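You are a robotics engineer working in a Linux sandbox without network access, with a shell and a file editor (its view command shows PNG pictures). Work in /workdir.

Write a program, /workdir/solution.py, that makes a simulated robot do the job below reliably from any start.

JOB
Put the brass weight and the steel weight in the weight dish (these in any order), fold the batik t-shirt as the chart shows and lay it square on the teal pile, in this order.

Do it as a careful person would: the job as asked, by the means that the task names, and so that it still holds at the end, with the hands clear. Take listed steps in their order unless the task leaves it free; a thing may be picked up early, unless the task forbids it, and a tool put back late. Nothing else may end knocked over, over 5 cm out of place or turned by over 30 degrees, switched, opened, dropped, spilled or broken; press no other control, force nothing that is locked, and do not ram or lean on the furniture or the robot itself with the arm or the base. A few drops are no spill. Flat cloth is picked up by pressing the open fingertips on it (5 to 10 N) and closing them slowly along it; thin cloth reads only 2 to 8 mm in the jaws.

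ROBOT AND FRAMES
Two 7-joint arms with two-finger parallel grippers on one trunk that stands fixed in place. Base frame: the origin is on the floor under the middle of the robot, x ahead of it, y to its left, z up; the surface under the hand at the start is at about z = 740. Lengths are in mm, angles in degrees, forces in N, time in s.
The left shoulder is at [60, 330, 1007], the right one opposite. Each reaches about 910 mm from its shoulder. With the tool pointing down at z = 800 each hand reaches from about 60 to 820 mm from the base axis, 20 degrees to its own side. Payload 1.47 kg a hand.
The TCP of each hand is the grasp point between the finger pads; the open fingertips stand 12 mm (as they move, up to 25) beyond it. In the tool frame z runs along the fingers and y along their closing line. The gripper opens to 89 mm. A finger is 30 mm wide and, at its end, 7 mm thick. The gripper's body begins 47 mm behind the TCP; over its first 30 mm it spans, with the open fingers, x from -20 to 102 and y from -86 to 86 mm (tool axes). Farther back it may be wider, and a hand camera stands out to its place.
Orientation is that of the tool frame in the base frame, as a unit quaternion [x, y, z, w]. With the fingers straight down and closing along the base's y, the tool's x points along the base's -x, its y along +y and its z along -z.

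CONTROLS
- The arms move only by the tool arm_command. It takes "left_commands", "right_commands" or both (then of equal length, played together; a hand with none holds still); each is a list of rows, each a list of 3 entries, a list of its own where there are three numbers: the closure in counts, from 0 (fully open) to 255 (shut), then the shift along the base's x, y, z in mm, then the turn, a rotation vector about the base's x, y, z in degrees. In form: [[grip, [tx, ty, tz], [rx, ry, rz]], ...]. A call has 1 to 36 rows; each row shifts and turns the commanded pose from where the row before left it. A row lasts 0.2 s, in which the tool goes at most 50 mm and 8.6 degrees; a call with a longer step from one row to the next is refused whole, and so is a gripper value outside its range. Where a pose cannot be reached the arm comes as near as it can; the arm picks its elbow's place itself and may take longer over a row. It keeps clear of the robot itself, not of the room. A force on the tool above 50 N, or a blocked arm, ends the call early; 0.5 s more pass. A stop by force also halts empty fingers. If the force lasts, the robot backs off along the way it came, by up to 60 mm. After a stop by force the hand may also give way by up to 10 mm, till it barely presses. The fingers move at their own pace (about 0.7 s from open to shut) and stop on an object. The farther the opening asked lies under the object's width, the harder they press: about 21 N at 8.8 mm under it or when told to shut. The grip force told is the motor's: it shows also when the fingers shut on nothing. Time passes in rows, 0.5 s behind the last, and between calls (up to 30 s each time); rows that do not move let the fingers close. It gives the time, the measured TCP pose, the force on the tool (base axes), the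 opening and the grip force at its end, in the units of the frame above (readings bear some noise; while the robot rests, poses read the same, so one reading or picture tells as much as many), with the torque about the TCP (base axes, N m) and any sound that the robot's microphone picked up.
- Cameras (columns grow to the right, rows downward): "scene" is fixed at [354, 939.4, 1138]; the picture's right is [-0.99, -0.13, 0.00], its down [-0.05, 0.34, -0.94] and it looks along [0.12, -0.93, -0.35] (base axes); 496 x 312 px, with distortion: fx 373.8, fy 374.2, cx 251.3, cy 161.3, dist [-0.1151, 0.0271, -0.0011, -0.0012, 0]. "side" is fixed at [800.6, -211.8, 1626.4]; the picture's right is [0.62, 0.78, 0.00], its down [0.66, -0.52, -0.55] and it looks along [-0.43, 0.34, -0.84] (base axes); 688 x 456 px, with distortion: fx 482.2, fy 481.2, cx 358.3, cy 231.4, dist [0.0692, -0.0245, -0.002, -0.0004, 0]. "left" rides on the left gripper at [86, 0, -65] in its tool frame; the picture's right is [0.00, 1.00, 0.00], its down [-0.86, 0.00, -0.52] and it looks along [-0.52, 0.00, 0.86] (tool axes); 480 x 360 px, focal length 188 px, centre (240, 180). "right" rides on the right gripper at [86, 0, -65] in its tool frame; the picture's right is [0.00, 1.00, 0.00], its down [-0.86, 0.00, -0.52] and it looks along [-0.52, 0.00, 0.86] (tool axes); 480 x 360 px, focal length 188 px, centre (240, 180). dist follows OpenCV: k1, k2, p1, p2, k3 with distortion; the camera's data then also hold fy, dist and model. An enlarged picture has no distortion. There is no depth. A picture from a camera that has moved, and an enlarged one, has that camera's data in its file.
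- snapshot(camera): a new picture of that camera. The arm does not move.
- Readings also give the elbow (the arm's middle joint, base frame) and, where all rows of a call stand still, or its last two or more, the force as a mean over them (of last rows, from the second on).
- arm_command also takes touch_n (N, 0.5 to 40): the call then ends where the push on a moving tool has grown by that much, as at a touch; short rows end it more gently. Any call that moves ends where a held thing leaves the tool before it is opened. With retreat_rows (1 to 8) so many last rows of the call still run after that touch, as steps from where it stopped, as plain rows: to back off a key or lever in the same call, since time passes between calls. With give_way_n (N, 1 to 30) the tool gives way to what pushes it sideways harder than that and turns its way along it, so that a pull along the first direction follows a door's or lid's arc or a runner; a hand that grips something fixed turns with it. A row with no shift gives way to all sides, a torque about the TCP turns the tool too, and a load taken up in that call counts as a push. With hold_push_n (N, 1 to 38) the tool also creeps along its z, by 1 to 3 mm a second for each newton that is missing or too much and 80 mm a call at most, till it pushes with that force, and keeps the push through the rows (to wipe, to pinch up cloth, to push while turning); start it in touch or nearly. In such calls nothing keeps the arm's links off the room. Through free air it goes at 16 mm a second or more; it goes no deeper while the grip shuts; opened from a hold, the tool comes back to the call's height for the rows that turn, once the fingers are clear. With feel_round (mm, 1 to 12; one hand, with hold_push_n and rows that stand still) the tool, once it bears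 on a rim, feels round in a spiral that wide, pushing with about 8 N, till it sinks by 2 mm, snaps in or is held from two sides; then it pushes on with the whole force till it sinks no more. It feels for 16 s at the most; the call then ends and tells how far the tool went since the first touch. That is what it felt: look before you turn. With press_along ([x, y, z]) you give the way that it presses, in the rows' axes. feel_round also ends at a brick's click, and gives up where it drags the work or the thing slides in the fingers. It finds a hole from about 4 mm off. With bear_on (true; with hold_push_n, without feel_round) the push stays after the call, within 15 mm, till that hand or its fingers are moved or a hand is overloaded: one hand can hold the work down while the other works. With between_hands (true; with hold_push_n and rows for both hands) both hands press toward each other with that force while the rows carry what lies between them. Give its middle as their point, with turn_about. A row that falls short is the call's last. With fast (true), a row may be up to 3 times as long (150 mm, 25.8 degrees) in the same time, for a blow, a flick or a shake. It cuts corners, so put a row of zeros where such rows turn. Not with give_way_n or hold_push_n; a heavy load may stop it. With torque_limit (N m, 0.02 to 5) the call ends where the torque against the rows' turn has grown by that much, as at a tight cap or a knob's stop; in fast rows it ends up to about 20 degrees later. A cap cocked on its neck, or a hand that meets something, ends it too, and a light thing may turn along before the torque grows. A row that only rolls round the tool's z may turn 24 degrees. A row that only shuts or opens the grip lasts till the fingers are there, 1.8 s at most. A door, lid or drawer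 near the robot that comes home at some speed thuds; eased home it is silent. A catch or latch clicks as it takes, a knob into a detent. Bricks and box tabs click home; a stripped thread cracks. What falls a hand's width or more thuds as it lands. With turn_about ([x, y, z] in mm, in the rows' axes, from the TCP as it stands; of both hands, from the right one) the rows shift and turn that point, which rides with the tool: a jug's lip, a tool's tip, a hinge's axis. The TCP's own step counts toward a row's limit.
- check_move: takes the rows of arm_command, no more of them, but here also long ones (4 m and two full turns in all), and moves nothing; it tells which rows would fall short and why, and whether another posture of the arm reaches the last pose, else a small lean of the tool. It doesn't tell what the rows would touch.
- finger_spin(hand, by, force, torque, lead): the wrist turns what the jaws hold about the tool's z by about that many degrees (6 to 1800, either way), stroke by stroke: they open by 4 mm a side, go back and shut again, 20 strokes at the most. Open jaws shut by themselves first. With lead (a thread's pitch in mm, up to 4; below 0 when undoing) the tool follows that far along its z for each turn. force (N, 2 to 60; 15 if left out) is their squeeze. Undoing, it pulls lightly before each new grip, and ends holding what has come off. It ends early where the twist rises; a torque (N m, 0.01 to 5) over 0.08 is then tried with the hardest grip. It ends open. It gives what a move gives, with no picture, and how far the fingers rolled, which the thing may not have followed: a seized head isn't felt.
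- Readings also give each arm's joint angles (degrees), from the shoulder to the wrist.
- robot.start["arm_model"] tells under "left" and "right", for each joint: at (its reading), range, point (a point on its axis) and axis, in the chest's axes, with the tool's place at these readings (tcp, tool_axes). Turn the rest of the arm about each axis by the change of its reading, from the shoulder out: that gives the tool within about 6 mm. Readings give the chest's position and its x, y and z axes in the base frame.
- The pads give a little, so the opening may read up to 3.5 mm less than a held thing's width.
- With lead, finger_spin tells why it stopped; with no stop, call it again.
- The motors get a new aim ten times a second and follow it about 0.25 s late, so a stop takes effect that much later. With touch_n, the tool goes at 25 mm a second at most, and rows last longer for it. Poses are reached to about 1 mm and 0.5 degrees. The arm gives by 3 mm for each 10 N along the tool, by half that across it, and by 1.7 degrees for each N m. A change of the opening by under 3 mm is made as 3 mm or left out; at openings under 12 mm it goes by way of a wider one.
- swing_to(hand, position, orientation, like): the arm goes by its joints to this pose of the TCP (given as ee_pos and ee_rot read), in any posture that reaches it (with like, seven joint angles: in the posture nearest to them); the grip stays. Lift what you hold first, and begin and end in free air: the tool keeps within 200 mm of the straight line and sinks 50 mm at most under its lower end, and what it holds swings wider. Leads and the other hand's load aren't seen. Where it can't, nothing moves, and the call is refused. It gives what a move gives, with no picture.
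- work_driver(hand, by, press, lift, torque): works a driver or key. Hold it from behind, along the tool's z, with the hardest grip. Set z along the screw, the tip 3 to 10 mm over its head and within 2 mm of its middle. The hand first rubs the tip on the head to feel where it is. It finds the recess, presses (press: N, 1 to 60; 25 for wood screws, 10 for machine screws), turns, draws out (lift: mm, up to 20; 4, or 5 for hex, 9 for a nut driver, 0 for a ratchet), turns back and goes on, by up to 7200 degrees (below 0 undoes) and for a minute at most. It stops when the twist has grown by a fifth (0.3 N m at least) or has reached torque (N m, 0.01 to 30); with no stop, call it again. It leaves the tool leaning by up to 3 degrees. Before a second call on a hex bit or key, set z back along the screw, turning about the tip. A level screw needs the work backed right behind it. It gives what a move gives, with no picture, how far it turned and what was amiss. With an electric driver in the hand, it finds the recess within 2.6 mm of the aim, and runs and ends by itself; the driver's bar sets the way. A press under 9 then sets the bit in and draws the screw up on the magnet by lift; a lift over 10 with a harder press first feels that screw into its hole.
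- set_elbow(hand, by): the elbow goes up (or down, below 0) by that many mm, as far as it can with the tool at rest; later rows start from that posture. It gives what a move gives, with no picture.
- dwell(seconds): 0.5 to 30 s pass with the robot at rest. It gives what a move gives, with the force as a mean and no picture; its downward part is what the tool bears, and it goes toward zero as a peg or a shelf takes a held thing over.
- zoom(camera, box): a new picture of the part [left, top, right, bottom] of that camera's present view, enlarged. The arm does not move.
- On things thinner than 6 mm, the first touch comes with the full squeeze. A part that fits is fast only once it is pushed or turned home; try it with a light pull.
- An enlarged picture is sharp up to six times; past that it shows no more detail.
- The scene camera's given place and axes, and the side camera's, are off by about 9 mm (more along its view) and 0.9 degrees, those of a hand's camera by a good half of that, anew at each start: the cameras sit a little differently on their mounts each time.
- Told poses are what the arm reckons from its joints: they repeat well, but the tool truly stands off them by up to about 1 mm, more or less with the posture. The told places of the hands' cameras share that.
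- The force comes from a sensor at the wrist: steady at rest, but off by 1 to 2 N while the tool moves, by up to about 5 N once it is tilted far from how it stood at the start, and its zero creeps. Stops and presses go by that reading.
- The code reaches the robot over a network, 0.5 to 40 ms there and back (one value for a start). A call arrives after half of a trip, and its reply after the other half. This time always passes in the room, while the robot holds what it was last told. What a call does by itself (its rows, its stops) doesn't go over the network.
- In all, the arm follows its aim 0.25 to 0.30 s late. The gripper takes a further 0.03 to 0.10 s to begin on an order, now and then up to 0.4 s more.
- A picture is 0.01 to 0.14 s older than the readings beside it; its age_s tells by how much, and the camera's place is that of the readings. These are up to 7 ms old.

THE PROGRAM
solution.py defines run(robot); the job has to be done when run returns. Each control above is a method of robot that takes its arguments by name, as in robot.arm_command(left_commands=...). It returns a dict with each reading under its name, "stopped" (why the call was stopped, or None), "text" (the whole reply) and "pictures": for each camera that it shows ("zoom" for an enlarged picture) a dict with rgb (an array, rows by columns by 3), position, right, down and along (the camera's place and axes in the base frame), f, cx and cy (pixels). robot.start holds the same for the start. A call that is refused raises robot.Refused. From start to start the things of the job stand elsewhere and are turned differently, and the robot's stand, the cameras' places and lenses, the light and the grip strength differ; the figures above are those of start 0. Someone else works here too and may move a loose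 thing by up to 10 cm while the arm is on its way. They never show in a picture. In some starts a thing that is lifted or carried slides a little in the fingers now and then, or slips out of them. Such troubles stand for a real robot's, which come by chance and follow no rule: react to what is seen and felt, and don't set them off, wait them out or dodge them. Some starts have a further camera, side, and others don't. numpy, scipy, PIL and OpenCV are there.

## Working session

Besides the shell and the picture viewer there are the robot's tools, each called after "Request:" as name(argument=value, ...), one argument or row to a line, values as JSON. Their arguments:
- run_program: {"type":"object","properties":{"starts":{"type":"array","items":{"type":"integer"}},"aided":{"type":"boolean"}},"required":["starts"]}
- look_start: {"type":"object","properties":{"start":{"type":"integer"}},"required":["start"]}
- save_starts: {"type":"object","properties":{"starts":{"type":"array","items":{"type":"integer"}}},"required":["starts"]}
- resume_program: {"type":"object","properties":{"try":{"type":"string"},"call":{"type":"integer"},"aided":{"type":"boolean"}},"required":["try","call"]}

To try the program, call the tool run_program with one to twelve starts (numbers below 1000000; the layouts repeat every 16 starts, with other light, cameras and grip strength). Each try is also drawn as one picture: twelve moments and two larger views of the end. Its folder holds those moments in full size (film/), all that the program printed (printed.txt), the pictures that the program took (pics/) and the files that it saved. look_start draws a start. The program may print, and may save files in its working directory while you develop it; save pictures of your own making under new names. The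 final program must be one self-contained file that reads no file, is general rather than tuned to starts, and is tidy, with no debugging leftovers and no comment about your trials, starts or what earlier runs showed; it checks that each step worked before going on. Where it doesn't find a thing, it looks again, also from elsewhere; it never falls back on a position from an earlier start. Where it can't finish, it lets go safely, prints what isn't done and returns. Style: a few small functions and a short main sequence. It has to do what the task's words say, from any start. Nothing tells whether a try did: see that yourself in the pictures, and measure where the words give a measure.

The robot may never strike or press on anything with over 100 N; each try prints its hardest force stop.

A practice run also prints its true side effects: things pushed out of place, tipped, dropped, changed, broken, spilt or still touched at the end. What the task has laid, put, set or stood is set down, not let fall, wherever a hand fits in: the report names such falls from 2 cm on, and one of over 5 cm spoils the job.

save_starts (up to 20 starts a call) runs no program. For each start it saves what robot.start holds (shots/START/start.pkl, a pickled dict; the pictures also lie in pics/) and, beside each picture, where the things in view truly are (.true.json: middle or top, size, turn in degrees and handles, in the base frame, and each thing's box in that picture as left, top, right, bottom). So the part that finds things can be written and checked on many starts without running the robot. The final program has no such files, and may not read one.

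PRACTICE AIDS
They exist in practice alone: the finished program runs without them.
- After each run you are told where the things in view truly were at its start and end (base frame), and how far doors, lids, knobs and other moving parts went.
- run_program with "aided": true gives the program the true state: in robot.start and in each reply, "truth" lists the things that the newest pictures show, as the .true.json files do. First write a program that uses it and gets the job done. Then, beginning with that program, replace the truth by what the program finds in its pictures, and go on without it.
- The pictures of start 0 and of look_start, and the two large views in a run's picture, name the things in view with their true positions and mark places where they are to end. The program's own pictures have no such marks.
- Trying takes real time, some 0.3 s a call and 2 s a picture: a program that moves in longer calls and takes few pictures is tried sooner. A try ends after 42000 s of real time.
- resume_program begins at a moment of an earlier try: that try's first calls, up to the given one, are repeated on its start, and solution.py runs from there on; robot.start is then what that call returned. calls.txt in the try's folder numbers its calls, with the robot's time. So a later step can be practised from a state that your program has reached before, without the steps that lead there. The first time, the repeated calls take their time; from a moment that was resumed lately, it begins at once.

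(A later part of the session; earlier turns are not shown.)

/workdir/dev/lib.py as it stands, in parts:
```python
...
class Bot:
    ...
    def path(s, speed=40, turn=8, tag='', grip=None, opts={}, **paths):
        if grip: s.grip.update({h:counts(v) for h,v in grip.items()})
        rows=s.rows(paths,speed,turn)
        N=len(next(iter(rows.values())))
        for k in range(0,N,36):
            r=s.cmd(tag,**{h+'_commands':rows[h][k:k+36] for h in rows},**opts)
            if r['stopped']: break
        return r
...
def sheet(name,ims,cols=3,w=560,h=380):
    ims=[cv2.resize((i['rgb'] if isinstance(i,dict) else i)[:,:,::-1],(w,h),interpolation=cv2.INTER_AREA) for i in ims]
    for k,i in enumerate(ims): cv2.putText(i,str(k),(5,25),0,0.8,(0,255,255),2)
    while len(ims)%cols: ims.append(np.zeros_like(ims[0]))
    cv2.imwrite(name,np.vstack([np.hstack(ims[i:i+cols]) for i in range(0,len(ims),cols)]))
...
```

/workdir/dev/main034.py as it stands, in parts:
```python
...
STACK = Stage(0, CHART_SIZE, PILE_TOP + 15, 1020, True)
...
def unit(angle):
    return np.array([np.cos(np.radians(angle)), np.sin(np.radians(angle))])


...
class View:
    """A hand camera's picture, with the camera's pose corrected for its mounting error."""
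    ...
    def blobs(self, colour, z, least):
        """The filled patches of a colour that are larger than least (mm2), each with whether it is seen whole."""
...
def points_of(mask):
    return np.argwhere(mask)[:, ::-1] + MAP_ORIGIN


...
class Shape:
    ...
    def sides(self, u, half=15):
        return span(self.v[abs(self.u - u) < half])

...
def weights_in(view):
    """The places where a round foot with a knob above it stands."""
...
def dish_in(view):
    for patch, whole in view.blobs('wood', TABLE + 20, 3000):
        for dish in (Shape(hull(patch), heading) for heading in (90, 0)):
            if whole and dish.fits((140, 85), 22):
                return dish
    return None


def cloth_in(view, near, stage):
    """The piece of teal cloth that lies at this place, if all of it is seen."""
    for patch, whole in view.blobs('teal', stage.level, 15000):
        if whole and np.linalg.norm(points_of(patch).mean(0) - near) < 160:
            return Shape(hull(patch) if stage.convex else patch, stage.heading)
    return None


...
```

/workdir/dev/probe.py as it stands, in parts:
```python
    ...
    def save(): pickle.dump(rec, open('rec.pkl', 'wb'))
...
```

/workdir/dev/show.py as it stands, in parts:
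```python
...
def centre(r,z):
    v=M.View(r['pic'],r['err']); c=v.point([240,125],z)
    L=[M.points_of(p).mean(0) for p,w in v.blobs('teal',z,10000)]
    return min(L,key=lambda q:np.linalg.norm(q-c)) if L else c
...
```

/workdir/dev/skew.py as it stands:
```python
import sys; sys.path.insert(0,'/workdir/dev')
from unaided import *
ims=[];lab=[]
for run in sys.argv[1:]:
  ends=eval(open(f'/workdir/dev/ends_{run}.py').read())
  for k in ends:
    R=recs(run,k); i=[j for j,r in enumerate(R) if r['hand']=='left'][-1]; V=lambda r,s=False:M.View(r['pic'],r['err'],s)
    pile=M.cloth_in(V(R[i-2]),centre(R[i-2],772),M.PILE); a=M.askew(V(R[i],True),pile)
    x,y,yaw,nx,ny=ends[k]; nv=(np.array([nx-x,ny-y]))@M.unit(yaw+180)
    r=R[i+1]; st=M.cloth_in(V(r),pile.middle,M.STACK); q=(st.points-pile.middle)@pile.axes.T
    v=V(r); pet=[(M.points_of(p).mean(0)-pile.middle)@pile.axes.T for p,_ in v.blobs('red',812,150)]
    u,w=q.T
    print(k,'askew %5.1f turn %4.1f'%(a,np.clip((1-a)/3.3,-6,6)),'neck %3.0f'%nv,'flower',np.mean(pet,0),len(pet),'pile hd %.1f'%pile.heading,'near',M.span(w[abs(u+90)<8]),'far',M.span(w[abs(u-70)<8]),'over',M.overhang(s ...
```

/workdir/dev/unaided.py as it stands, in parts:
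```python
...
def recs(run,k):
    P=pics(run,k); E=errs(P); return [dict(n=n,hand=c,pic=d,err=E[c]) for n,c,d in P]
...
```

Request:
run_program(
  starts=[372,373,374,375,376,377,378,379,380,381,382,383],
)

```text
start 372: the program ran to its end; ended at 346 s after 186 calls; force stops 0; side effects: none; picture: runs/034_start372/film.png
truly, at the start (base frame, mm): brass weight middle [280.0, -10.0, 760.0], turned -90.0 degrees; weight dish top [290.0, 200.0, 745.0], turned -90.0 degrees; steel weight middle [385.0, -377.0, 758.0], turned -92.0 degrees; batik t-shirt middle [456.0, -130.0, 742.0], its own corners (two of the hem, then the upper outer ends) [[224.0, 37.0, 742.0], [225.0, -296.0, 744.0], [571.0, -382.0, 743.0], [571.0, 123.0, 743.0]], the middle of its top edge [659.0, -130.0, 742.0], 100% lying open; weight dish middle [290.0, 200.0, 751.0], turned -90.0 degrees
truly, at the end (base frame, mm): brass weight middle [268.0, 251.0, 763.0], turned -10.0 degrees; weight dish top [284.0, 208.0, 745.0], turned -89.0 degrees; steel weight middle [284.0, 180.0, 763.0], turned -94.0 degrees; batik t-shirt middle [342.0, -587.0, 793.0], its own corners (two of the hem, then the upper outer ends) [[445.0, -605.0, 787.0], [420.0, -679.0, 789.0], [386.0, -548.0, 791.0], [354.0, -658.0, 796.0]], the middle of its top edge [444.0, -638.0, 783.0], 27% lying open; folded batik t-shirt middle [351.0, -593.0, 771.0], turned -115.0 degrees; folded batik t-shirt middle [358.0, -590.0, 750.0], turned -116.0 degrees; weight dish middle [284.0, 208.0, 751.0], turned -89.0 degrees

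start 373: the program ran to its end; ended at 304 s after 168 calls; force stops 0; side effects: none; picture: runs/034_start373/film.png
truly, at the start (base frame, mm): brass weight middle [399.0, 202.0, 758.0], turned -124.0 degrees; weight dish top [290.0, 300.0, 745.0], turned -90.0 degrees; steel weight middle [333.0, -250.0, 758.0], turned -97.0 degrees; batik t-shirt middle [456.0, -30.0, 742.0], its own corners (two of the hem, then the upper outer ends) [[225.0, 137.0, 742.0], [225.0, -196.0, 742.0], [571.0, -282.0, 743.0], [571.0, 223.0, 743.0]], the middle of its top edge [659.0, -30.0, 742.0], 100% lying open; weight dish middle [290.0, 300.0, 751.0], turned -90.0 degrees; folded batik t-shirt middle [414.0, -432.0, 771.0], turned -68.0 degrees; folded batik t-shirt middle [422.0, -424.0, 750.0], turned -70.0 degrees; folding chart middle [825.0, -131.0, 873.0], turned -102.0 degrees
truly, at the end (base frame, mm): brass weight middle [289.0, 328.0, 763.0], turned -124.0 degrees; weight dish top [290.0, 300.0, 745.0], turned -90.0 degrees; steel weight middle [293.0, 272.0, 763.0], turned -97.0 degrees; batik t-shirt middle [412.0, -449.0, 794.0], its own corners (two of the hem, then the upper outer ends) [[497.0, -367.0, 790.0], [511.0, -454.0, 794.0], [424.0, -396.0, 791.0], [453.0, -498.0, 804.0]], the middle of its top edge [527.0, -418.0, 777.0], 27% lying open; folded batik t-shirt middle [408.0, -442.0, 771.0], turned -71.0 degrees; folded batik t-shirt middle [417.0, -437.0, 750.0], turned -71.0 degrees; weight dish middle [290.0, 300.0, 751.0], turned -90.0 degrees
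Not done: lay it square on the pile (the t-shirt does not lie square on the pile, flower up).

start 374: the program ran to its end; ended at 304 s after 165 calls; force stops 0; side effects: none; picture: runs/034_start374/film.png
truly, at the start (base frame, mm): brass weight middle [469.0, 188.0, 758.0], turned -91.0 degrees; weight dish top [440.0, 300.0, 745.0], turned -90.0 degrees; steel weight middle [449.0, -236.0, 758.0], turned -62.0 degrees; batik t-shirt middle [606.0, -30.0, 742.0], its own corners (two of the hem, then the upper outer ends) [[375.0, 136.0, 742.0], [375.0, -196.0, 742.0], [721.0, -282.0, 743.0], [721.0, 222.0, 743.0]], the middle of its top edge [809.0, -30.0, 742.0], 100% lying open; weight dish middle [440.0, 300.0, 751.0], turned -90.0 degrees; folded batik t-shirt middle [537.0, -445.0, 771.0], turned -73.0 degrees; folded batik t-shirt middle [546.0, -434.0, 750.0], turned -75.0 degrees
truly, at the end (base frame, mm): brass weight middle [441.0, 326.0, 763.0], turned -91.0 degrees; weight dish top [440.0, 300.0, 745.0], turned -90.0 degrees; steel weight middle [441.0, 271.0, 763.0], turned -63.0 degrees; batik t-shirt middle [520.0, -458.0, 794.0], its own corners (two of the hem, then the upper outer ends) [[621.0, -401.0, 793.0], [637.0, -485.0, 792.0], [523.0, -406.0, 792.0], [573.0, -510.0, 803.0]], the middle of its top edge [628.0, -438.0, 788.0], 27% lying open; folded batik t-shirt middle [533.0, -451.0, 771.0], turned -75.0 degrees; folded batik t-shirt middle [542.0, -443.0, 750.0], turned -75.0 degrees; weight dish middle [440.0, 300.0, 751.0], turned -90.0 degrees

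start 375: the program ran to its end; ended at 305 s after 165 calls; force stops 0; side effects: none; picture: runs/034_start375/film.png
truly, at the start (base frame, mm): brass weight middle [331.0, 90.0, 760.0], turned -105.0 degrees; weight dish top [340.0, 300.0, 745.0], turned -90.0 degrees; steel weight middle [354.0, -227.0, 758.0], turned -81.0 degrees; batik t-shirt middle [506.0, -30.0, 742.0], its own corners (two of the hem, then the upper outer ends) [[274.0, 137.0, 742.0], [275.0, -196.0, 742.0], [621.0, -282.0, 743.0], [621.0, 223.0, 743.0]], the middle of its top edge [709.0, -30.0, 742.0], 100% lying open; weight dish middle [340.0, 300.0, 751.0], turned -90.0 degrees; folded batik t-shirt middle [468.0, -449.0, 771.0], turned -65.0 degrees; folded batik t-shirt middle [475.0, -444.0, 750.0], turned -67.0 degrees
truly, at the end (base frame, mm): brass weight middle [342.0, 329.0, 763.0], turned -104.0 degrees; weight dish top [340.0, 300.0, 745.0], turned -90.0 degrees; steel weight middle [340.0, 272.0, 763.0], turned -82.0 degrees; batik t-shirt middle [453.0, -464.0, 794.0], its own corners (two of the hem, then the upper outer ends) [[546.0, -382.0, 785.0], [564.0, -473.0, 791.0], [461.0, -403.0, 791.0], [507.0, -515.0, 804.0]], the middle of its top edge [553.0, -420.0, 784.0], 25% lying open; folded batik t-shirt middle [461.0, -458.0, 771.0], turned -68.0 degrees; weight dish middle [340.0, 300.0, 751.0], turned -90.0 degrees; folded batik t-shirt middle [469.0, -454.0, 750.0], turned -68.0 degrees

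start 376: the program ran to its end; ended at 286 s after 156 calls; force stops 0; side effects: none; picture: runs/034_start376/film.png
truly, at the start (base frame, mm): brass weight middle [391.0, 174.0, 758.0], turned -78.0 degrees; weight dish top [340.0, 300.0, 745.0], turned -90.0 degrees; steel weight middle [328.0, -143.0, 760.0], turned -83.0 degrees; batik t-shirt middle [506.0, -30.0, 742.0], its own corners (two of the hem, then the upper outer ends) [[275.0, 137.0, 742.0], [275.0, -196.0, 743.0], [621.0, -282.0, 743.0], [621.0, 223.0, 743.0]], the middle of its top edge [709.0, -30.0, 742.0], 100% lying open; weight dish middle [340.0, 300.0, 751.0], turned -90.0 degrees; folded batik t-shirt middle [432.0, -450.0, 771.0], turned -80.0 degrees; folded batik t-shirt middle [443.0, -438.0, 750.0], turned -83.0 degrees
truly, at the end (base frame, mm): brass weight middle [341.0, 329.0, 763.0], turned -78.0 degrees; weight dish top [340.0, 300.0, 745.0], turned -90.0 degrees; steel weight middle [341.0, 273.0, 763.0], turned -83.0 degrees; batik t-shirt middle [415.0, -458.0, 794.0], its own corners (two of the hem, then the upper outer ends) [[515.0, -414.0, 792.0], [529.0, -523.0, 797.0], [430.0, -419.0, 794.0], [467.0, -508.0, 799.0]], the middle of its top edge [531.0, -453.0, 784.0], 28% lying open; folded batik t-shirt middle [426.0, -455.0, 771.0], turned -83.0 degrees; weight dish middle [340.0, 300.0, 751.0], turned -90.0 degrees; folded batik t-shirt middle [436.0, -446.0, 750.0], turned -83.0 degrees

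start 377: the program ran to its end; ended at 314 s after 165 calls; force stops 0; side effects: none; picture: runs/034_start377/film.png
truly, at the start (base frame, mm): brass weight middle [441.0, 124.0, 758.0], turned -69.0 degrees; weight dish top [340.0, 250.0, 745.0], turned -90.0 degrees; steel weight middle [372.0, -291.0, 758.0], turned -81.0 degrees; batik t-shirt middle [506.0, -80.0, 742.0], its own corners (two of the hem, then the upper outer ends) [[275.0, 87.0, 742.0], [275.0, -246.0, 742.0], [621.0, -332.0, 743.0], [621.0, 173.0, 743.0]], the middle of its top edge [709.0, -80.0, 742.0], 100% lying open; weight dish middle [340.0, 250.0, 751.0], turned -90.0 degrees
truly, at the end (base frame, mm): brass weight middle [341.0, 278.0, 763.0], turned -69.0 degrees; weight dish top [340.0, 250.0, 745.0], turned -90.0 degrees; steel weight middle [338.0, 222.0, 763.0], turned -81.0 degrees; batik t-shirt middle [457.0, -568.0, 793.0], its own corners (two of the hem, then the upper outer ends) [[567.0, -541.0, 787.0], [559.0, -607.0, 788.0], [483.0, -516.0, 791.0], [495.0, -636.0, 798.0]], the middle of its top edge [571.0, -560.0, 785.0], 26% lying open; folded batik t-shirt middle [474.0, -563.0, 771.0], turned -85.0 degrees; folded batik t-shirt middle [485.0, -556.0, 750.0], turned -85.0 degrees; weight dish middle [340.0, 250.0, 751.0], turned -90.0 degrees

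start 378: the program ran to its end; ended at 304 s after 165 calls; force stops 0; side effects: none; picture: runs/034_start378/film.png
truly, at the start (base frame, mm): brass weight middle [488.0, 170.0, 758.0], turned -114.0 degrees; weight dish top [390.0, 300.0, 745.0], turned -90.0 degrees; steel weight middle [380.0, -150.0, 760.0], turned -90.0 degrees; batik t-shirt middle [556.0, -30.0, 742.0], its own corners (two of the hem, then the upper outer ends) [[325.0, 136.0, 742.0], [325.0, -196.0, 743.0], [671.0, -282.0, 743.0], [671.0, 222.0, 743.0]], the middle of its top edge [759.0, -30.0, 742.0], 100% lying open; weight dish middle [390.0, 300.0, 751.0], turned -90.0 degrees; folded batik t-shirt middle [473.0, -402.0, 771.0], turned -78.0 degrees; folded batik t-shirt middle [483.0, -389.0, 750.0], turned -80.0 degrees
truly, at the end (base frame, mm): brass weight middle [390.0, 328.0, 763.0], turned -114.0 degrees; weight dish top [390.0, 300.0, 745.0], turned -90.0 degrees; steel weight middle [389.0, 271.0, 763.0], turned -90.0 degrees; batik t-shirt middle [462.0, -405.0, 794.0], its own corners (two of the hem, then the upper outer ends) [[557.0, -349.0, 789.0], [571.0, -423.0, 794.0], [473.0, -348.0, 794.0], [520.0, -453.0, 800.0]], the middle of its top edge [571.0, -377.0, 786.0], 26% lying open; folded batik t-shirt middle [479.0, -403.0, 771.0], turned -80.0 degrees; weight dish middle [390.0, 300.0, 751.0], turned -90.0 degrees; folded batik t-shirt middle [490.0, -394.0, 750.0], turned -81.0 degrees

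start 379: the program ran to its end; ended at 315 s after 165 calls; force stops 0; side effects: none; picture: runs/034_start379/film.png
truly, at the start (base frame, mm): brass weight middle [330.0, 40.0, 760.0], turned -90.0 degrees; weight dish top [340.0, 250.0, 745.0], turned -90.0 degrees; steel weight middle [405.0, -305.0, 758.0], turned -93.0 degrees; batik t-shirt middle [506.0, -80.0, 742.0], its own corners (two of the hem, then the upper outer ends) [[274.0, 87.0, 742.0], [275.0, -246.0, 742.0], [621.0, -332.0, 743.0], [621.0, 173.0, 743.0]], the middle of its top edge [709.0, -80.0, 742.0], 100% lying open; weight dish middle [340.0, 250.0, 751.0], turned -90.0 degrees; folded batik t-shirt middle [487.0, -479.0, 771.0], turned -103.0 degrees; folded batik t-shirt middle [496.0, -480.0, 750.0], turned -106.0 degrees
truly, at the end (base frame, mm): brass weight middle [340.0, 277.0, 763.0], turned -90.0 degrees; weight dish top [340.0, 250.0, 745.0], turned -90.0 degrees; steel weight middle [341.0, 222.0, 763.0], turned -94.0 degrees; batik t-shirt middle [466.0, -483.0, 795.0], its own corners (two of the hem, then the upper outer ends) [[576.0, -497.0, 791.0], [558.0, -556.0, 791.0], [502.0, -433.0, 796.0], [494.0, -536.0, 797.0]], the middle of its top edge [574.0, -509.0, 790.0], 25% lying open; folded batik t-shirt middle [479.0, -482.0, 771.0], turned -105.0 degrees; folded batik t-shirt middle [487.0, -486.0, 750.0], turned -106.0 degrees; weight dish middle [340.0, 250.0, 751.0], turned -90.0 degrees

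start 380: the program ran to its end; ended at 295 s after 156 calls; force stops 0; side effects: none; picture: runs/034_start380/film.png
truly, at the start (base frame, mm): brass weight middle [387.0, 69.0, 758.0], turned -106.0 degrees; weight dish top [390.0, 200.0, 745.0], turned -90.0 degrees; steel weight middle [384.0, -251.0, 760.0], turned -85.0 degrees; batik t-shirt middle [556.0, -130.0, 742.0], its own corners (two of the hem, then the upper outer ends) [[325.0, 37.0, 742.0], [325.0, -296.0, 743.0], [671.0, -382.0, 743.0], [671.0, 123.0, 743.0]], the middle of its top edge [759.0, -130.0, 742.0], 100% lying open; weight dish middle [390.0, 200.0, 751.0], turned -90.0 degrees; folding chart middle [900.0, -202.0, 873.0], turned -90.0 degrees; folded batik t-shirt middle [482.0, -565.0, 771.0], turned -61.0 degrees; folded batik t-shirt middle [488.0, -561.0, 750.0], turned -64.0 degrees
truly, at the end (base frame, mm): brass weight middle [389.0, 228.0, 763.0], turned -106.0 degrees; weight dish top [390.0, 200.0, 745.0], turned -90.0 degrees; steel weight middle [390.0, 173.0, 763.0], turned -84.0 degrees; batik t-shirt middle [467.0, -576.0, 794.0], its own corners (two of the hem, then the upper outer ends) [[551.0, -497.0, 791.0], [578.0, -570.0, 787.0], [474.0, -516.0, 798.0], [517.0, -621.0, 800.0]], the middle of its top edge [565.0, -520.0, 788.0], 26% lying open; folded batik t-shirt middle [482.0, -571.0, 771.0], turned -64.0 degrees; folded batik t-shirt middle [489.0, -568.0, 750.0], turned -64.0 degrees; weight dish middle [390.0, 200.0, 751.0], turned -90.0 degrees

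start 381: the program ran to its end; ended at 286 s after 156 calls; force stops 0; side effects: none; picture: runs/034_start381/film.png
truly, at the start (base frame, mm): brass weight middle [446.0, 135.0, 758.0], turned -84.0 degrees; weight dish top [390.0, 250.0, 745.0], turned -90.0 degrees; steel weight middle [381.0, -200.0, 760.0], turned -81.0 degrees; batik t-shirt middle [556.0, -80.0, 742.0], its own corners (two of the hem, then the upper outer ends) [[325.0, 87.0, 742.0], [325.0, -246.0, 743.0], [671.0, -332.0, 743.0], [671.0, 173.0, 743.0]], the middle of its top edge [759.0, -80.0, 742.0], 100% lying open; weight dish middle [390.0, 250.0, 751.0], turned -90.0 degrees
truly, at the end (base frame, mm): brass weight middle [388.0, 277.0, 763.0], turned -83.0 degrees; weight dish top [390.0, 250.0, 745.0], turned -90.0 degrees; steel weight middle [394.0, 222.0, 763.0], turned -81.0 degrees; batik t-shirt middle [549.0, -551.0, 794.0], its own corners (two of the hem, then the upper outer ends) [[628.0, -478.0, 784.0], [646.0, -537.0, 789.0], [538.0, -490.0, 792.0], [633.0, -572.0, 798.0]], the middle of its top edge [658.0, -513.0, 781.0], 27% lying open; folded batik t-shirt middle [549.0, -548.0, 771.0], turned -65.0 degrees; folded batik t-shirt middle [556.0, -546.0, 750.0], turned -64.0 degrees; weight dish middle [390.0, 250.0, 751.0], turned -90.0 degrees

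start 382: the program ran to its end; ended at 282 s after 156 calls; force stops 0; side effects: none; picture: runs/034_start382/film.png
truly, at the start (base frame, mm): brass weight middle [381.0, 196.0, 758.0], turned -73.0 degrees; weight dish top [290.0, 300.0, 745.0], turned -90.0 degrees; steel weight middle [280.0, -150.0, 760.0], turned -90.0 degrees; batik t-shirt middle [456.0, -30.0, 742.0], its own corners (two of the hem, then the upper outer ends) [[225.0, 137.0, 742.0], [225.0, -196.0, 743.0], [571.0, -282.0, 743.0], [571.0, 223.0, 743.0]], the middle of its top edge [659.0, -30.0, 742.0], 100% lying open; weight dish middle [290.0, 300.0, 751.0], turned -90.0 degrees; folded batik t-shirt middle [441.0, -425.0, 771.0], turned -109.0 degrees; folded batik t-shirt middle [451.0, -423.0, 750.0], turned -112.0 degrees
truly, at the end (base frame, mm): brass weight middle [290.0, 329.0, 763.0], turned -73.0 degrees; weight dish top [290.0, 300.0, 745.0], turned -90.0 degrees; steel weight middle [293.0, 272.0, 763.0], turned -89.0 degrees; batik t-shirt middle [421.0, -422.0, 794.0], its own corners (two of the hem, then the upper outer ends) [[524.0, -445.0, 792.0], [495.0, -510.0, 788.0], [459.0, -380.0, 790.0], [430.0, -500.0, 803.0]], the middle of its top edge [532.0, -459.0, 786.0], 26% lying open; folded batik t-shirt middle [434.0, -426.0, 771.0], turned -112.0 degrees; folded batik t-shirt middle [441.0, -426.0, 750.0], turned -112.0 degrees; weight dish middle [290.0, 300.0, 751.0], turned -90.0 degrees

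start 383: the program ran to its end; ended at 307 s after 165 calls; force stops 0; side effects: none; picture: runs/034_start383/film.png
truly, at the start (base frame, mm): brass weight middle [483.0, 265.0, 758.0], turned -111.0 degrees; weight dish top [390.0, 350.0, 745.0], turned -90.0 degrees; steel weight middle [428.0, -196.0, 758.0], turned -64.0 degrees; batik t-shirt middle [556.0, 20.0, 742.0], its own corners (two of the hem, then the upper outer ends) [[325.0, 187.0, 742.0], [325.0, -146.0, 742.0], [671.0, -232.0, 743.0], [671.0, 273.0, 743.0]], the middle of its top edge [759.0, 20.0, 742.0], 100% lying open; weight dish middle [390.0, 350.0, 751.0], turned -90.0 degrees; folded batik t-shirt middle [550.0, -401.0, 771.0], turned -68.0 degrees; folded batik t-shirt middle [558.0, -393.0, 750.0], turned -70.0 degrees
truly, at the end (base frame, mm): brass weight middle [391.0, 377.0, 763.0], turned -112.0 degrees; weight dish top [390.0, 350.0, 745.0], turned -90.0 degrees; steel weight middle [391.0, 320.0, 763.0], turned -64.0 degrees; batik t-shirt middle [537.0, -412.0, 793.0], its own corners (two of the hem, then the upper outer ends) [[630.0, -324.0, 794.0], [657.0, -430.0, 800.0], [540.0, -363.0, 791.0], [584.0, -459.0, 797.0]], the middle of its top edge [640.0, -373.0, 786.0], 27% lying open; weight dish middle [390.0, 350.0, 751.0], turned -90.0 degrees; folded batik t-shirt middle [554.0, -405.0, 771.0], turned -70.0 degrees; folded batik t-shirt middle [563.0, -400.0, 750.0], turned -70.0 degrees
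```

```bash
cd /workdir && cat > dev/ends_034.py <<'E'
{372:(351,-593,-115,444,-638),373:(408,-442,-71,527,-418),374:(533,-451,-75,628,-438),375:(461,-458,-68,553,-420),376:(426,-455,-83,531,-453),377:(474,-563,-85,571,-560),378:(479,-403,-80,571,-377),379:(479,-482,-105,574,-509),380:(482,-571,-64,565,-520),381:(549,-548,-65,658,-513),382:(434,-426,-112,532,-459),383:(554,-405,-70,640,-373)}
E
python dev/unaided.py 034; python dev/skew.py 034
```

```text
372 outline [-112.  -90.] [115.  93.] size [227. 183.] neck [103.  -1.] turn 0.2
373 outline [-102.  -96.] [131.  88.] size [233. 184.] neck [120. -16.] turn 1.0
374 outline [-116.  -95.] [112.  88.] size [229. 184.] neck [ 95. -12.] turn -2.5
375 outline [-109.  -93.] [111.  87.] size [220. 180.] neck [100.   1.] turn -1.0
376 outline [-112.  -94.] [114.  92.] size [225. 186.] neck [104. -11.] turn -0.8
377 outline [-121.  -97.] [111.  90.] size [232. 187.] neck [97. -5.] turn -4.0
378 outline [-119.  -90.] [111.  97.] size [230. 187.] neck [95. 10.] turn 4.0
379 outline [-113.  -94.] [111.  84.] size [224. 179.] neck [99. -1.] turn -1.0
380 outline [-112.  -91.] [107.  94.] size [219. 184.] neck [97.  9.] turn -0.5
381 outline [-106.  -94.] [124.  87.] size [231. 181.] neck [114. -14.] turn -0.2
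382 outline [-114.  -90.] [113.  93.] size [227. 182.] neck [103.   6.] turn -0.2
383 outline [-118.  -96.] [106.  93.] size [225. 189.] neck [92.  1.] turn 0.8
372 askew   5.9 turn -1.5 neck  -1 flower [-48.   6.] 5 pile hd 3.0 near [-85.  91.] far [-92.  95.] over [4. 6.]
373 askew  -0.7 turn  0.5 neck -16 flower [-25.   2.] 5 pile hd 2.2 near [-89.  76.] far [-99.  91.] over [20.  9.]
374 askew   6.2 turn -1.6 neck -12 flower [-52.   8.] 5 pile hd 2.5 near [-86.  89.] far [-102.   88.] over [ 7. 12.]
375 askew  11.5 turn -3.2 neck   1 flower [-37.   7.] 5 pile hd 2.2 near [-84.  76.] far [-98.  90.] over [-1.  8.]
376 askew  12.5 turn -3.5 neck -11 flower [-45.  10.] 5 pile hd 3.2 near [-88.  93.] far [-95.  88.] over [4. 5.]
377 askew  13.8 turn -3.9 neck  -5 flower [-48.  11.] 5 pile hd 2.0 near [-87.  91.] far [-102.   84.] over [11. 11.]
378 askew   9.3 turn -2.5 neck  10 flower [-56.   7.] 5 pile hd 3.8 near [-88.  86.] far [-87. 101.] over [ 9. 11.]
379 askew   7.8 turn -2.1 neck  -1 flower [-51.   2.] 5 pile hd 3.0 near [-89.  83.] far [-96.  84.] over [3. 6.]
380 askew  15.8 turn -4.5 neck   9 flower [-47.  14.] 5 pile hd 2.0 near [-81.  91.] far [-89.  94.] over [2. 4.]
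381 askew  -6.7 turn  2.3 neck -14 flower [-32.  -0.] 5 pile hd 2.2 near [-88.  83.] far [-93.  87.] over [15.  3.]
382 askew  17.5 turn -5.0 neck   6 flower [-46.  11.] 5 pile hd 2.8 near [-84.  89.] far [-90.  91.] over [6. 1.]
383 askew  18.2 turn -5.2 neck   1 flower [-55.   8.] 5 pile hd 3.0 near [-95.  93.] far [-100.   98.] over [10. 10.]
```

View /tmp/c.png

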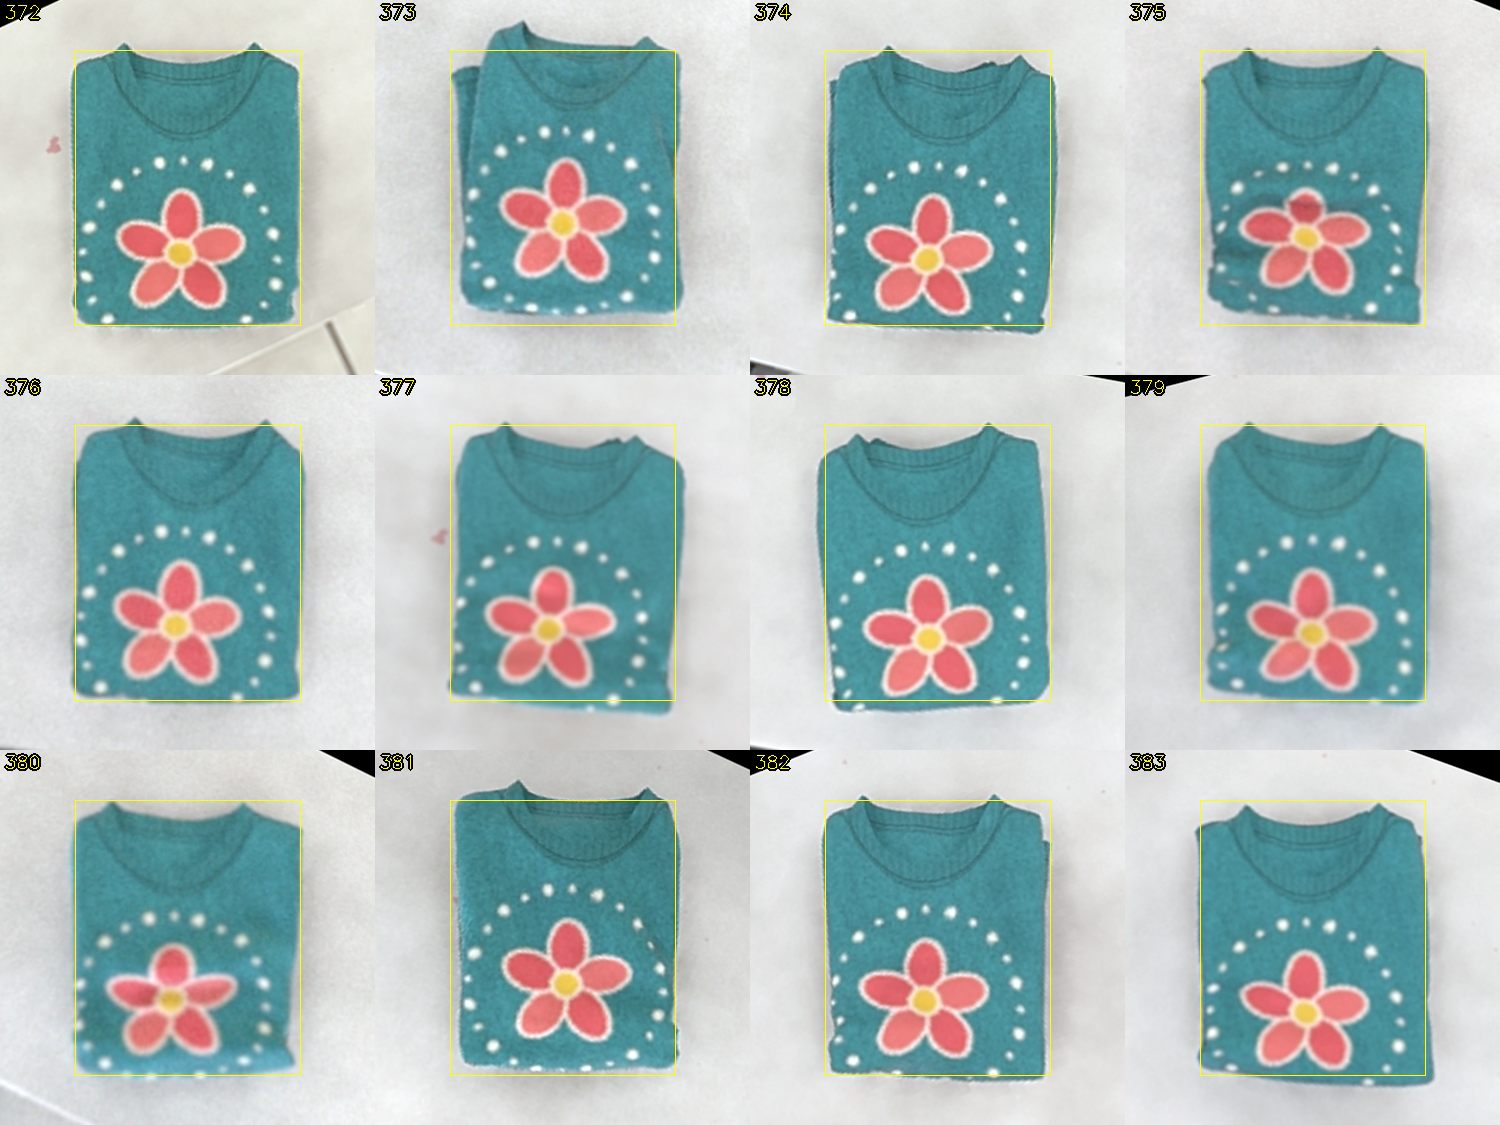

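```bash
cd /workdir && cat > /tmp/w3.py <<'E'
import sys; sys.path.insert(0,'/workdir/dev')
from unaided import *
R=recs('034',372); ims=[];lab=[]
for r in R[15:36]:
    v=M.View(r['pic'],r['err']); w=M.weights_in(v); d=M.dish_in(v)
    print(r['n'],r['hand'],[x.astype(int).tolist() for x in w],None if d is None else (d.middle,round(d.heading)))
    if r['pic']['position'][2]<1010 and r['hand']=='left': ims.append(r['pic']['rgb']); lab.append(r['n'])
sheet('/tmp/w.png',ims[:9],lab[:9],3,(480,360))
ims=[];lab=[]
for k in (373,381,372):
    R=recs('034',k); i=[j for j,r in enumerate(R) if r['hand']=='left'][-1]
    for r in (R[i-1],R[i],R[i+1],R[i+2]): ims.append(r['pic']['rgb']); lab.append(f"{k}/{r['n']}")
sheet('/tmp/w2.png',ims,lab,4,(400,300))
E
python /tmp/w3.py; sed -n 45,100p runs/034_start372/calls.txt | tr '\n' ';'
```

```text
47 left [[278, -12]] (array([290., 201.]), 90)
50 left [[279, -13]] (array([290., 200.]), 90)
52 left [[280, -10]] (array([290., 200.]), 90)
56 right [[278, -6], [384, -376]] None
60 left [[279, -10]] None
71 left [[284, 190]] (array([290., 200.]), 90)
73 left [[284, 190]] (array([290., 201.]), 90)
76 left [[282, 192]] (array([291., 198.]), 90)
79 right [[385, -375]] None
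82 right [[385, -377]] None
98 left [[266, 252]] (array([284., 208.]), 90)
100 left [[266, 252]] (array([284., 209.]), 90)
102 left [[264, 255]] (array([285., 206.]), 90)
106 right [[385, -375]] None
108 right [[385, -376]] None
120 left [[266, 253], [283, 180]] (array([284., 208.]), 90)
122 left [[266, 252], [283, 180]] (array([284., 208.]), 90)
126 right [[281, 186], [264, 258]] (array([285., 205.]), 91)
141 right [[281, 186]] None
154 right [[281, 188], [265, 260]] None
161 left [[286, 186]] None
45 78.8 s swing_to;46 81.7 s arm_command;47 81.7 s snapshot;48 83.6 s arm_command;49 86.2 s arm_command;50 87.3 s arm_command;51 89.9 s arm_command;52 91.1 s arm_command;53 92.6 s arm_command;54 93.4 s arm_command;55 94.6 s arm_command;56 94.6 s snapshot;57 95.9 s arm_command;58 95.9 s snapshot;59 98.4 s arm_command;60 98.4 s snapshot;61 101.1 s swing_to;62 102.5 s arm_command;63 102.5 s snapshot;64 104.7 s arm_command;65 104.7 s snapshot;66 106.9 s arm_command;67 109.5 s arm_command;68 110.6 s arm_command;69 116.6 s arm_command;70 118.0 s arm_command;71 123.2 s arm_command;72 124.3 s arm_command;73 125.1 s arm_command;74 127.9 s arm_command;75 129.0 s swing_to;76 131.2 s arm_command;77 131.2 s snapshot;78 132.5 s arm_command;79 132.5 s snapshot;80 135.2 s arm_command;81 135.2 s snapshot;82 137.8 s swing_to;83 139.3 s arm_command;84 139.3 s snapshot;85 141.6 s arm_command;86 141.6 s snapshot;87 143.6 s arm_command;88 146.2 s arm_command;89 147.3 s arm_command;90 152.2 s arm_command;91 154.0 s arm_command;92 155.0 s arm_command;93 155.9 s arm_command;94 158.9 s swing_to;95 161.9 s arm_command;96 161.9 s snapshot;97 164.0 s arm_command;98 164.0 s snapshot;99 166.3 s swing_to;100 169.5 s arm_command;
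```

View /tmp/w.png

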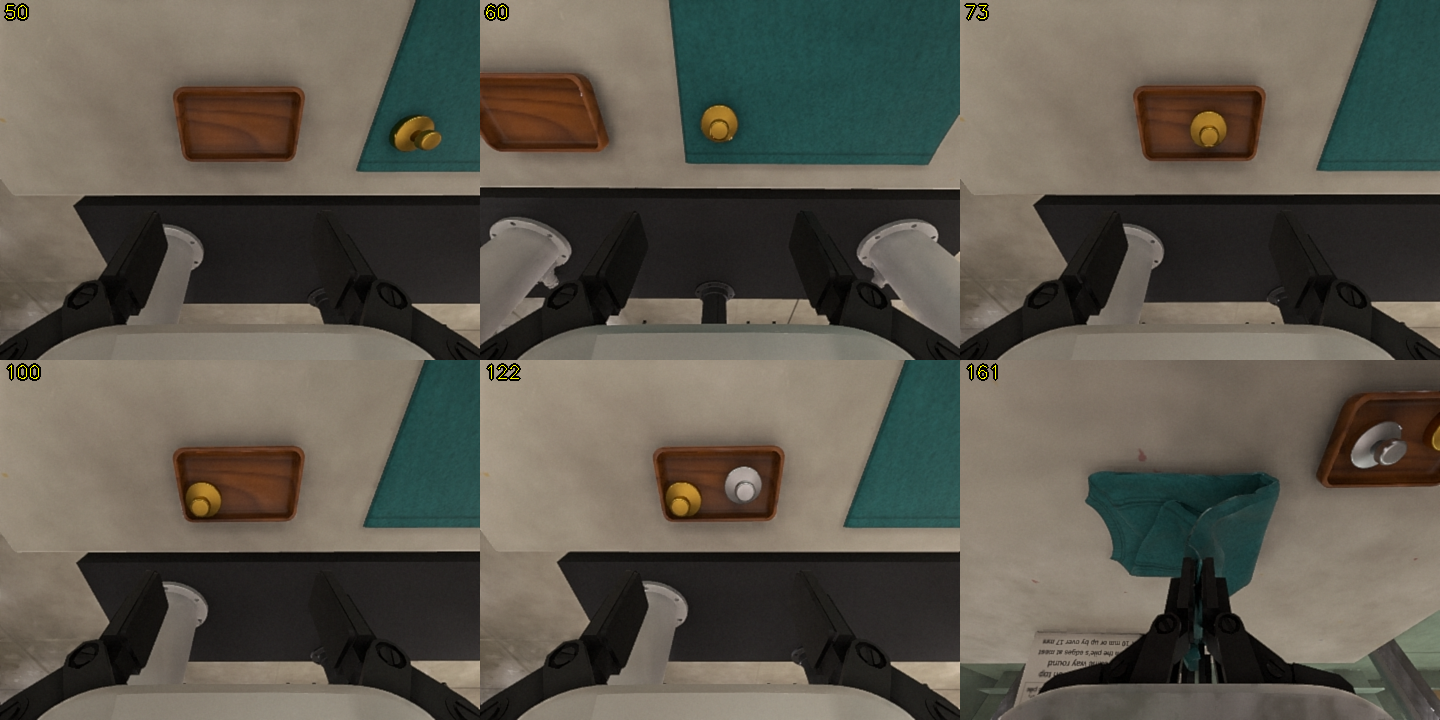

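View /tmp/w2.png

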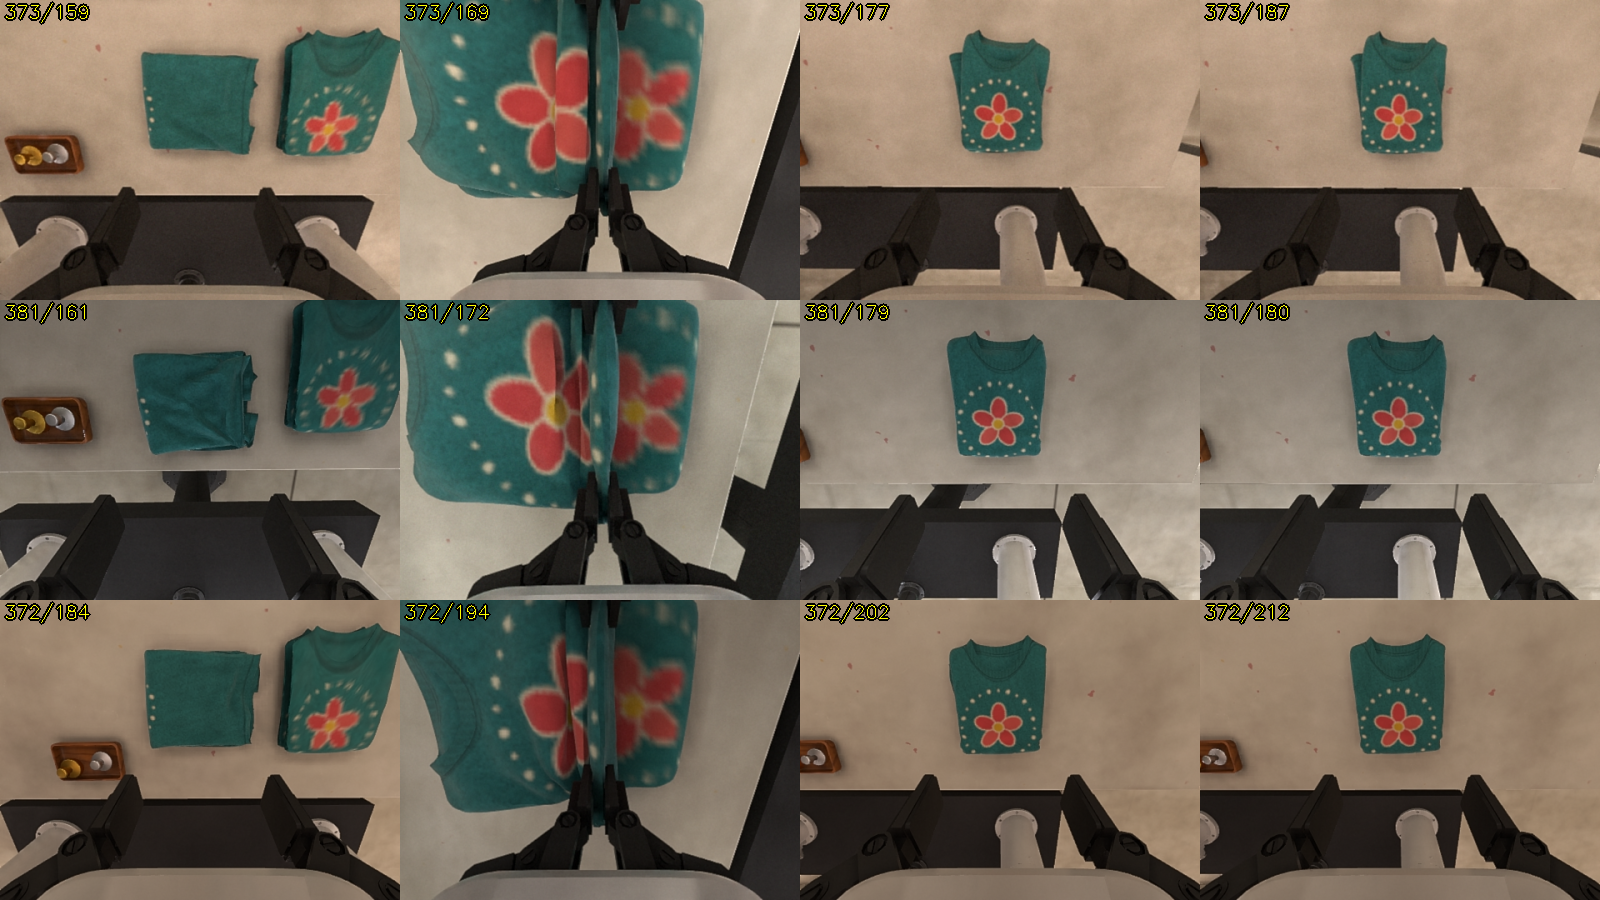

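```bash
cd /workdir && cat > dev/length.py <<'E'
import sys; sys.path.insert(0,'/workdir/dev')
from unaided import *
import pickle
rows=[]
for run in sys.argv[1:]:
  ends=eval(open(f'/workdir/dev/ends_{run}.py').read())
  for k in ends:
    if k==349: continue
    R=recs(run,k); i=[j for j,r in enumerate(R) if r['hand']=='left'][-1]; V=lambda r,s=False:M.View(r['pic'],r['err'],s)
    pile=M.cloth_in(V(R[i-2]),centre(R[i-2],772),M.PILE)
    pk=M.cloth_in(V(R[i-1]),centre(R[i-1],750),M.PACKET)
    if pile is None or pk is None: print(k,'skip'); continue
    mid=pk.sides(pk.u.min()+50,25).mean(); L=pk.u.max()-pk.ends(mid,70)[0]
    view=V(R[i],True)
    pet=[M.points_of(p)-pile.middle for p,_ in view.blobs('red',M.STACK.level+5,100)]
    u,v=pile.axes@np.concatenate(pet).T; tip=v[u>u.max()-10].mean(); tu=u.max()
    cl=view.blobs('teal',M.STACK.level,5000)[0][0]; cu,cv=pile.axes@(M.points_of(cl)-pile.middle).T
    x,y,yaw,nx,ny=ends[k]; c=np.array([x,y]); ax=np.array([M.unit(yaw+90),M.unit(yaw+180)]); nk=(np.array([nx,ny])-c)@ax.T
    st=M.cloth_in(V(R[-1]),c,M.STACK); q=(st.points-c)@ax.T
    print(run,k,'L %.0f  petal u %3.0f v %4.1f  cloth u %3.0f | neck u %3.0f v %3.0f near %4.0f far %4.0f'%(L,tu,tip,cu.max(),*nk,q[:,0].min(),q[:,0].max()))
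    rows.append((k,L,tu,tip,cu.max(),*nk,q[:,0].min(),q[:,0].max()))
A=np.array(rows); np.save('/tmp/len.npy',A); np.set_printoptions(precision=2)
for name,cols in (('L',[1]),('petal',[2]),('cloth',[4]),('L+petal',[1,2])):
  for tn,t in (('neck u',A[:,5]),('mid',(A[:,7]+A[:,8])/2),('far',A[:,8]),('near',A[:,7])):
    X=np.c_[A[:,cols]-A[:,cols].mean(0),np.ones(len(A))]; b=np.linalg.lstsq(X,t,rcond=None)[0]
    print(name,tn,b,'mean x',A[:,cols].mean(0),'sd %.1f -> %.1f'%(t.std(),(t-X@b).std()))
E
python dev/length.py 024 030 033 034
```

```text
024 336 L 218  petal u  27 v  0.6  cloth u 114 | neck u 101 v  -4 near -116 far  112
024 337 L 225  petal u  37 v 15.4  cloth u 130 | neck u  95 v  16 near -113 far  108
024 338 L 218  petal u  28 v  8.2  cloth u 128 | neck u  99 v   2 near -113 far  111
024 339 L 217  petal u  39 v 11.6  cloth u 125 | neck u 105 v  10 near -112 far  118
024 340 L 216  petal u  29 v -0.0  cloth u 118 | neck u  97 v  -1 near -114 far  111
024 341 L 223  petal u  20 v  2.7  cloth u 128 | neck u  90 v  -4 near -114 far  105
024 342 L 214  petal u  32 v 16.2  cloth u 118 | neck u  95 v  11 near -115 far  105
024 343 L 221  petal u  25 v 10.3  cloth u 124 | neck u  95 v  13 near -111 far  108
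024 344 L 216  petal u  29 v  5.3  cloth u 123 | neck u 103 v   0 near -112 far  112
024 345 L 216  petal u  37 v  8.7  cloth u 113 | neck u 101 v   2 near -114 far  109
024 346 L 220  petal u  42 v 14.0  cloth u 120 | neck u 102 v   3 near -114 far  112
024 347 L 218  petal u  37 v  9.0  cloth u 126 | neck u 101 v   9 near -112 far  116
030 348 L 215  petal u  37 v 16.9  cloth u 126 | neck u 106 v   6 near -108 far  116
030 350 L 222  petal u  21 v 12.2  cloth u 134 | neck u  90 v   2 near -116 far  106
030 351 L 221  petal u  18 v 12.6  cloth u 133 | neck u  91 v  -0 near -117 far  104
030 352 L 221  petal u  25 v  5.8  cloth u 132 | neck u  93 v   3 near -116 far  107
030 353 L 225  petal u  41 v 11.4  cloth u 132 | neck u  97 v  14 near -113 far  108
030 354 L 216  petal u  49 v 14.8  cloth u 123 | neck u 107 v   9 near -109 far  116
030 355 L 216  petal u  29 v 13.2  cloth u 134 | neck u  96 v   4 near -117 far  109
030 356 L 221  petal u  40 v 14.5  cloth u 126 | neck u 102 v   6 near -113 far  113
030 357 L 217  petal u  35 v  4.7  cloth u 132 | neck u 100 v   2 near -115 far  110
030 358 L 220  petal u  41 v 14.5  cloth u 122 | neck u 103 v  23 near -115 far  113
030 359 L 214  petal u  35 v  4.4  cloth u 125 | neck u 102 v   5 near -112 far  111
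033 360 L 220  petal u  27 v 16.8  cloth u 128 | neck u  98 v   5 near -116 far  107
033 361 L 220  petal u  30 v 10.7  cloth u 135 | neck u 100 v  -6 near -113 far  114
033 362 L 220  petal u  32 v 11.3  cloth u 140 | neck u 102 v   4 near -108 far  115
033 363 L 222  petal u  30 v  5.2  cloth u 130 | neck u  98 v  -2 near -111 far  111
033 364 L 217  petal u  39 v -6.4  cloth u 114 | neck u 102 v   1 near -111 far  115
033 365 L 218  petal u  22 v 11.1  cloth u 119 | neck u  95 v   4 near -116 far  107
033 366 L 220  petal u  34 v 13.0  cloth u 121 | neck u 104 v   4 near -110 far  117
033 367 L 217  petal u  43 v  1.9  cloth u 131 | neck u 105 v  -2 near -108 far  118
033 368 L 227  petal u  39 v  0.2  cloth u 124 | neck u 103 v  -6 near -112 far  115
033 369 L 216  petal u  31 v 14.7  cloth u 130 | neck u 102 v   6 near -107 far  114
033 370 L 219  petal u  36 v 23.4  cloth u 133 | neck u 102 v  14 near -108 far  115
033 371 L 213  petal u  28 v  8.9  cloth u 122 | neck u  98 v   5 near -113 far  112
034 372 L 216  petal u  33 v  5.9  cloth u 123 | neck u 103 v  -1 near -112 far  115
034 373 L 221  petal u  55 v -0.7  cloth u 140 | neck u 120 v -16 near -102 far  131
034 374 L 223  petal u  30 v  6.2  cloth u 140 | neck u  95 v -12 near -116 far  112
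034 375 L 219  petal u  27 v 11.5  cloth u 125 | neck u 100 v   1 near -109 far  111
034 376 L 217  petal u  37 v 12.5  cloth u 132 | neck u 104 v -11 near -112 far  114
034 377 L 217  petal u  28 v 13.8  cloth u 133 | neck u  97 v  -5 near -121 far  111
034 378 L 214  petal u  24 v  9.3  cloth u 127 | neck u  95 v  10 near -119 far  111
034 379 L 218  petal u  36 v  7.8  cloth u 132 | neck u  99 v  -1 near -113 far  111
034 380 L 218  petal u  26 v 15.8  cloth u 129 | neck u  97 v   9 near -112 far  107
034 381 L 223  petal u  57 v -6.7  cloth u 137 | neck u 114 v -14 near -106 far  124
034 382 L 215  petal u  42 v 17.5  cloth u 123 | neck u 103 v   6 near -114 far  113
034 383 L 219  petal u  29 v 18.2  cloth u 128 | neck u  92 v   1 near -118 far  106
L neck u [ -0.15 100.  ] mean x [218.76] sd 5.6 -> 5.5
L mid [ 0.05 -0.36] mean x [218.76] sd 4.0 -> 4.0
L far [ -0.01 112.02] mean x [218.76] sd 4.9 -> 4.9
L near [   0.1  -112.73] mean x [218.76] sd 3.6 -> 3.6
petal neck u [  0.57 100.  ] mean x [33.39] sd 5.6 -> 3.1
petal mid [ 0.36 -0.36] mean x [33.39] sd 4.0 -> 2.6
petal far [  0.46 112.02] mean x [33.39] sd 4.9 -> 3.1
petal near [   0.26 -112.73] mean x [33.39] sd 3.6 -> 2.9
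cloth neck u [  0.04 100.  ] mean x [127.27] sd 5.6 -> 5.6
cloth mid [ 0.12 -0.36] mean x [127.27] sd 4.0 -> 3.9
cloth far [  0.14 112.02] mean x [127.27] sd 4.9 -> 4.8
cloth near [   0.1  -112.73] mean x [127.27] sd 3.6 -> 3.5
L+petal neck u [ -0.31   0.58 100.  ] mean x [218.76  33.39] sd 5.6 -> 2.9
L+petal mid [-0.06  0.37 -0.36] mean x [218.76  33.39] sd 4.0 -> 2.6
L+petal far [ -0.14   0.47 112.02] mean x [218.76  33.39] sd 4.9 -> 3.1
L+petal near [   0.02    0.26 -112.73] mean x [218.76  33.39] sd 3.6 -> 2.9
```

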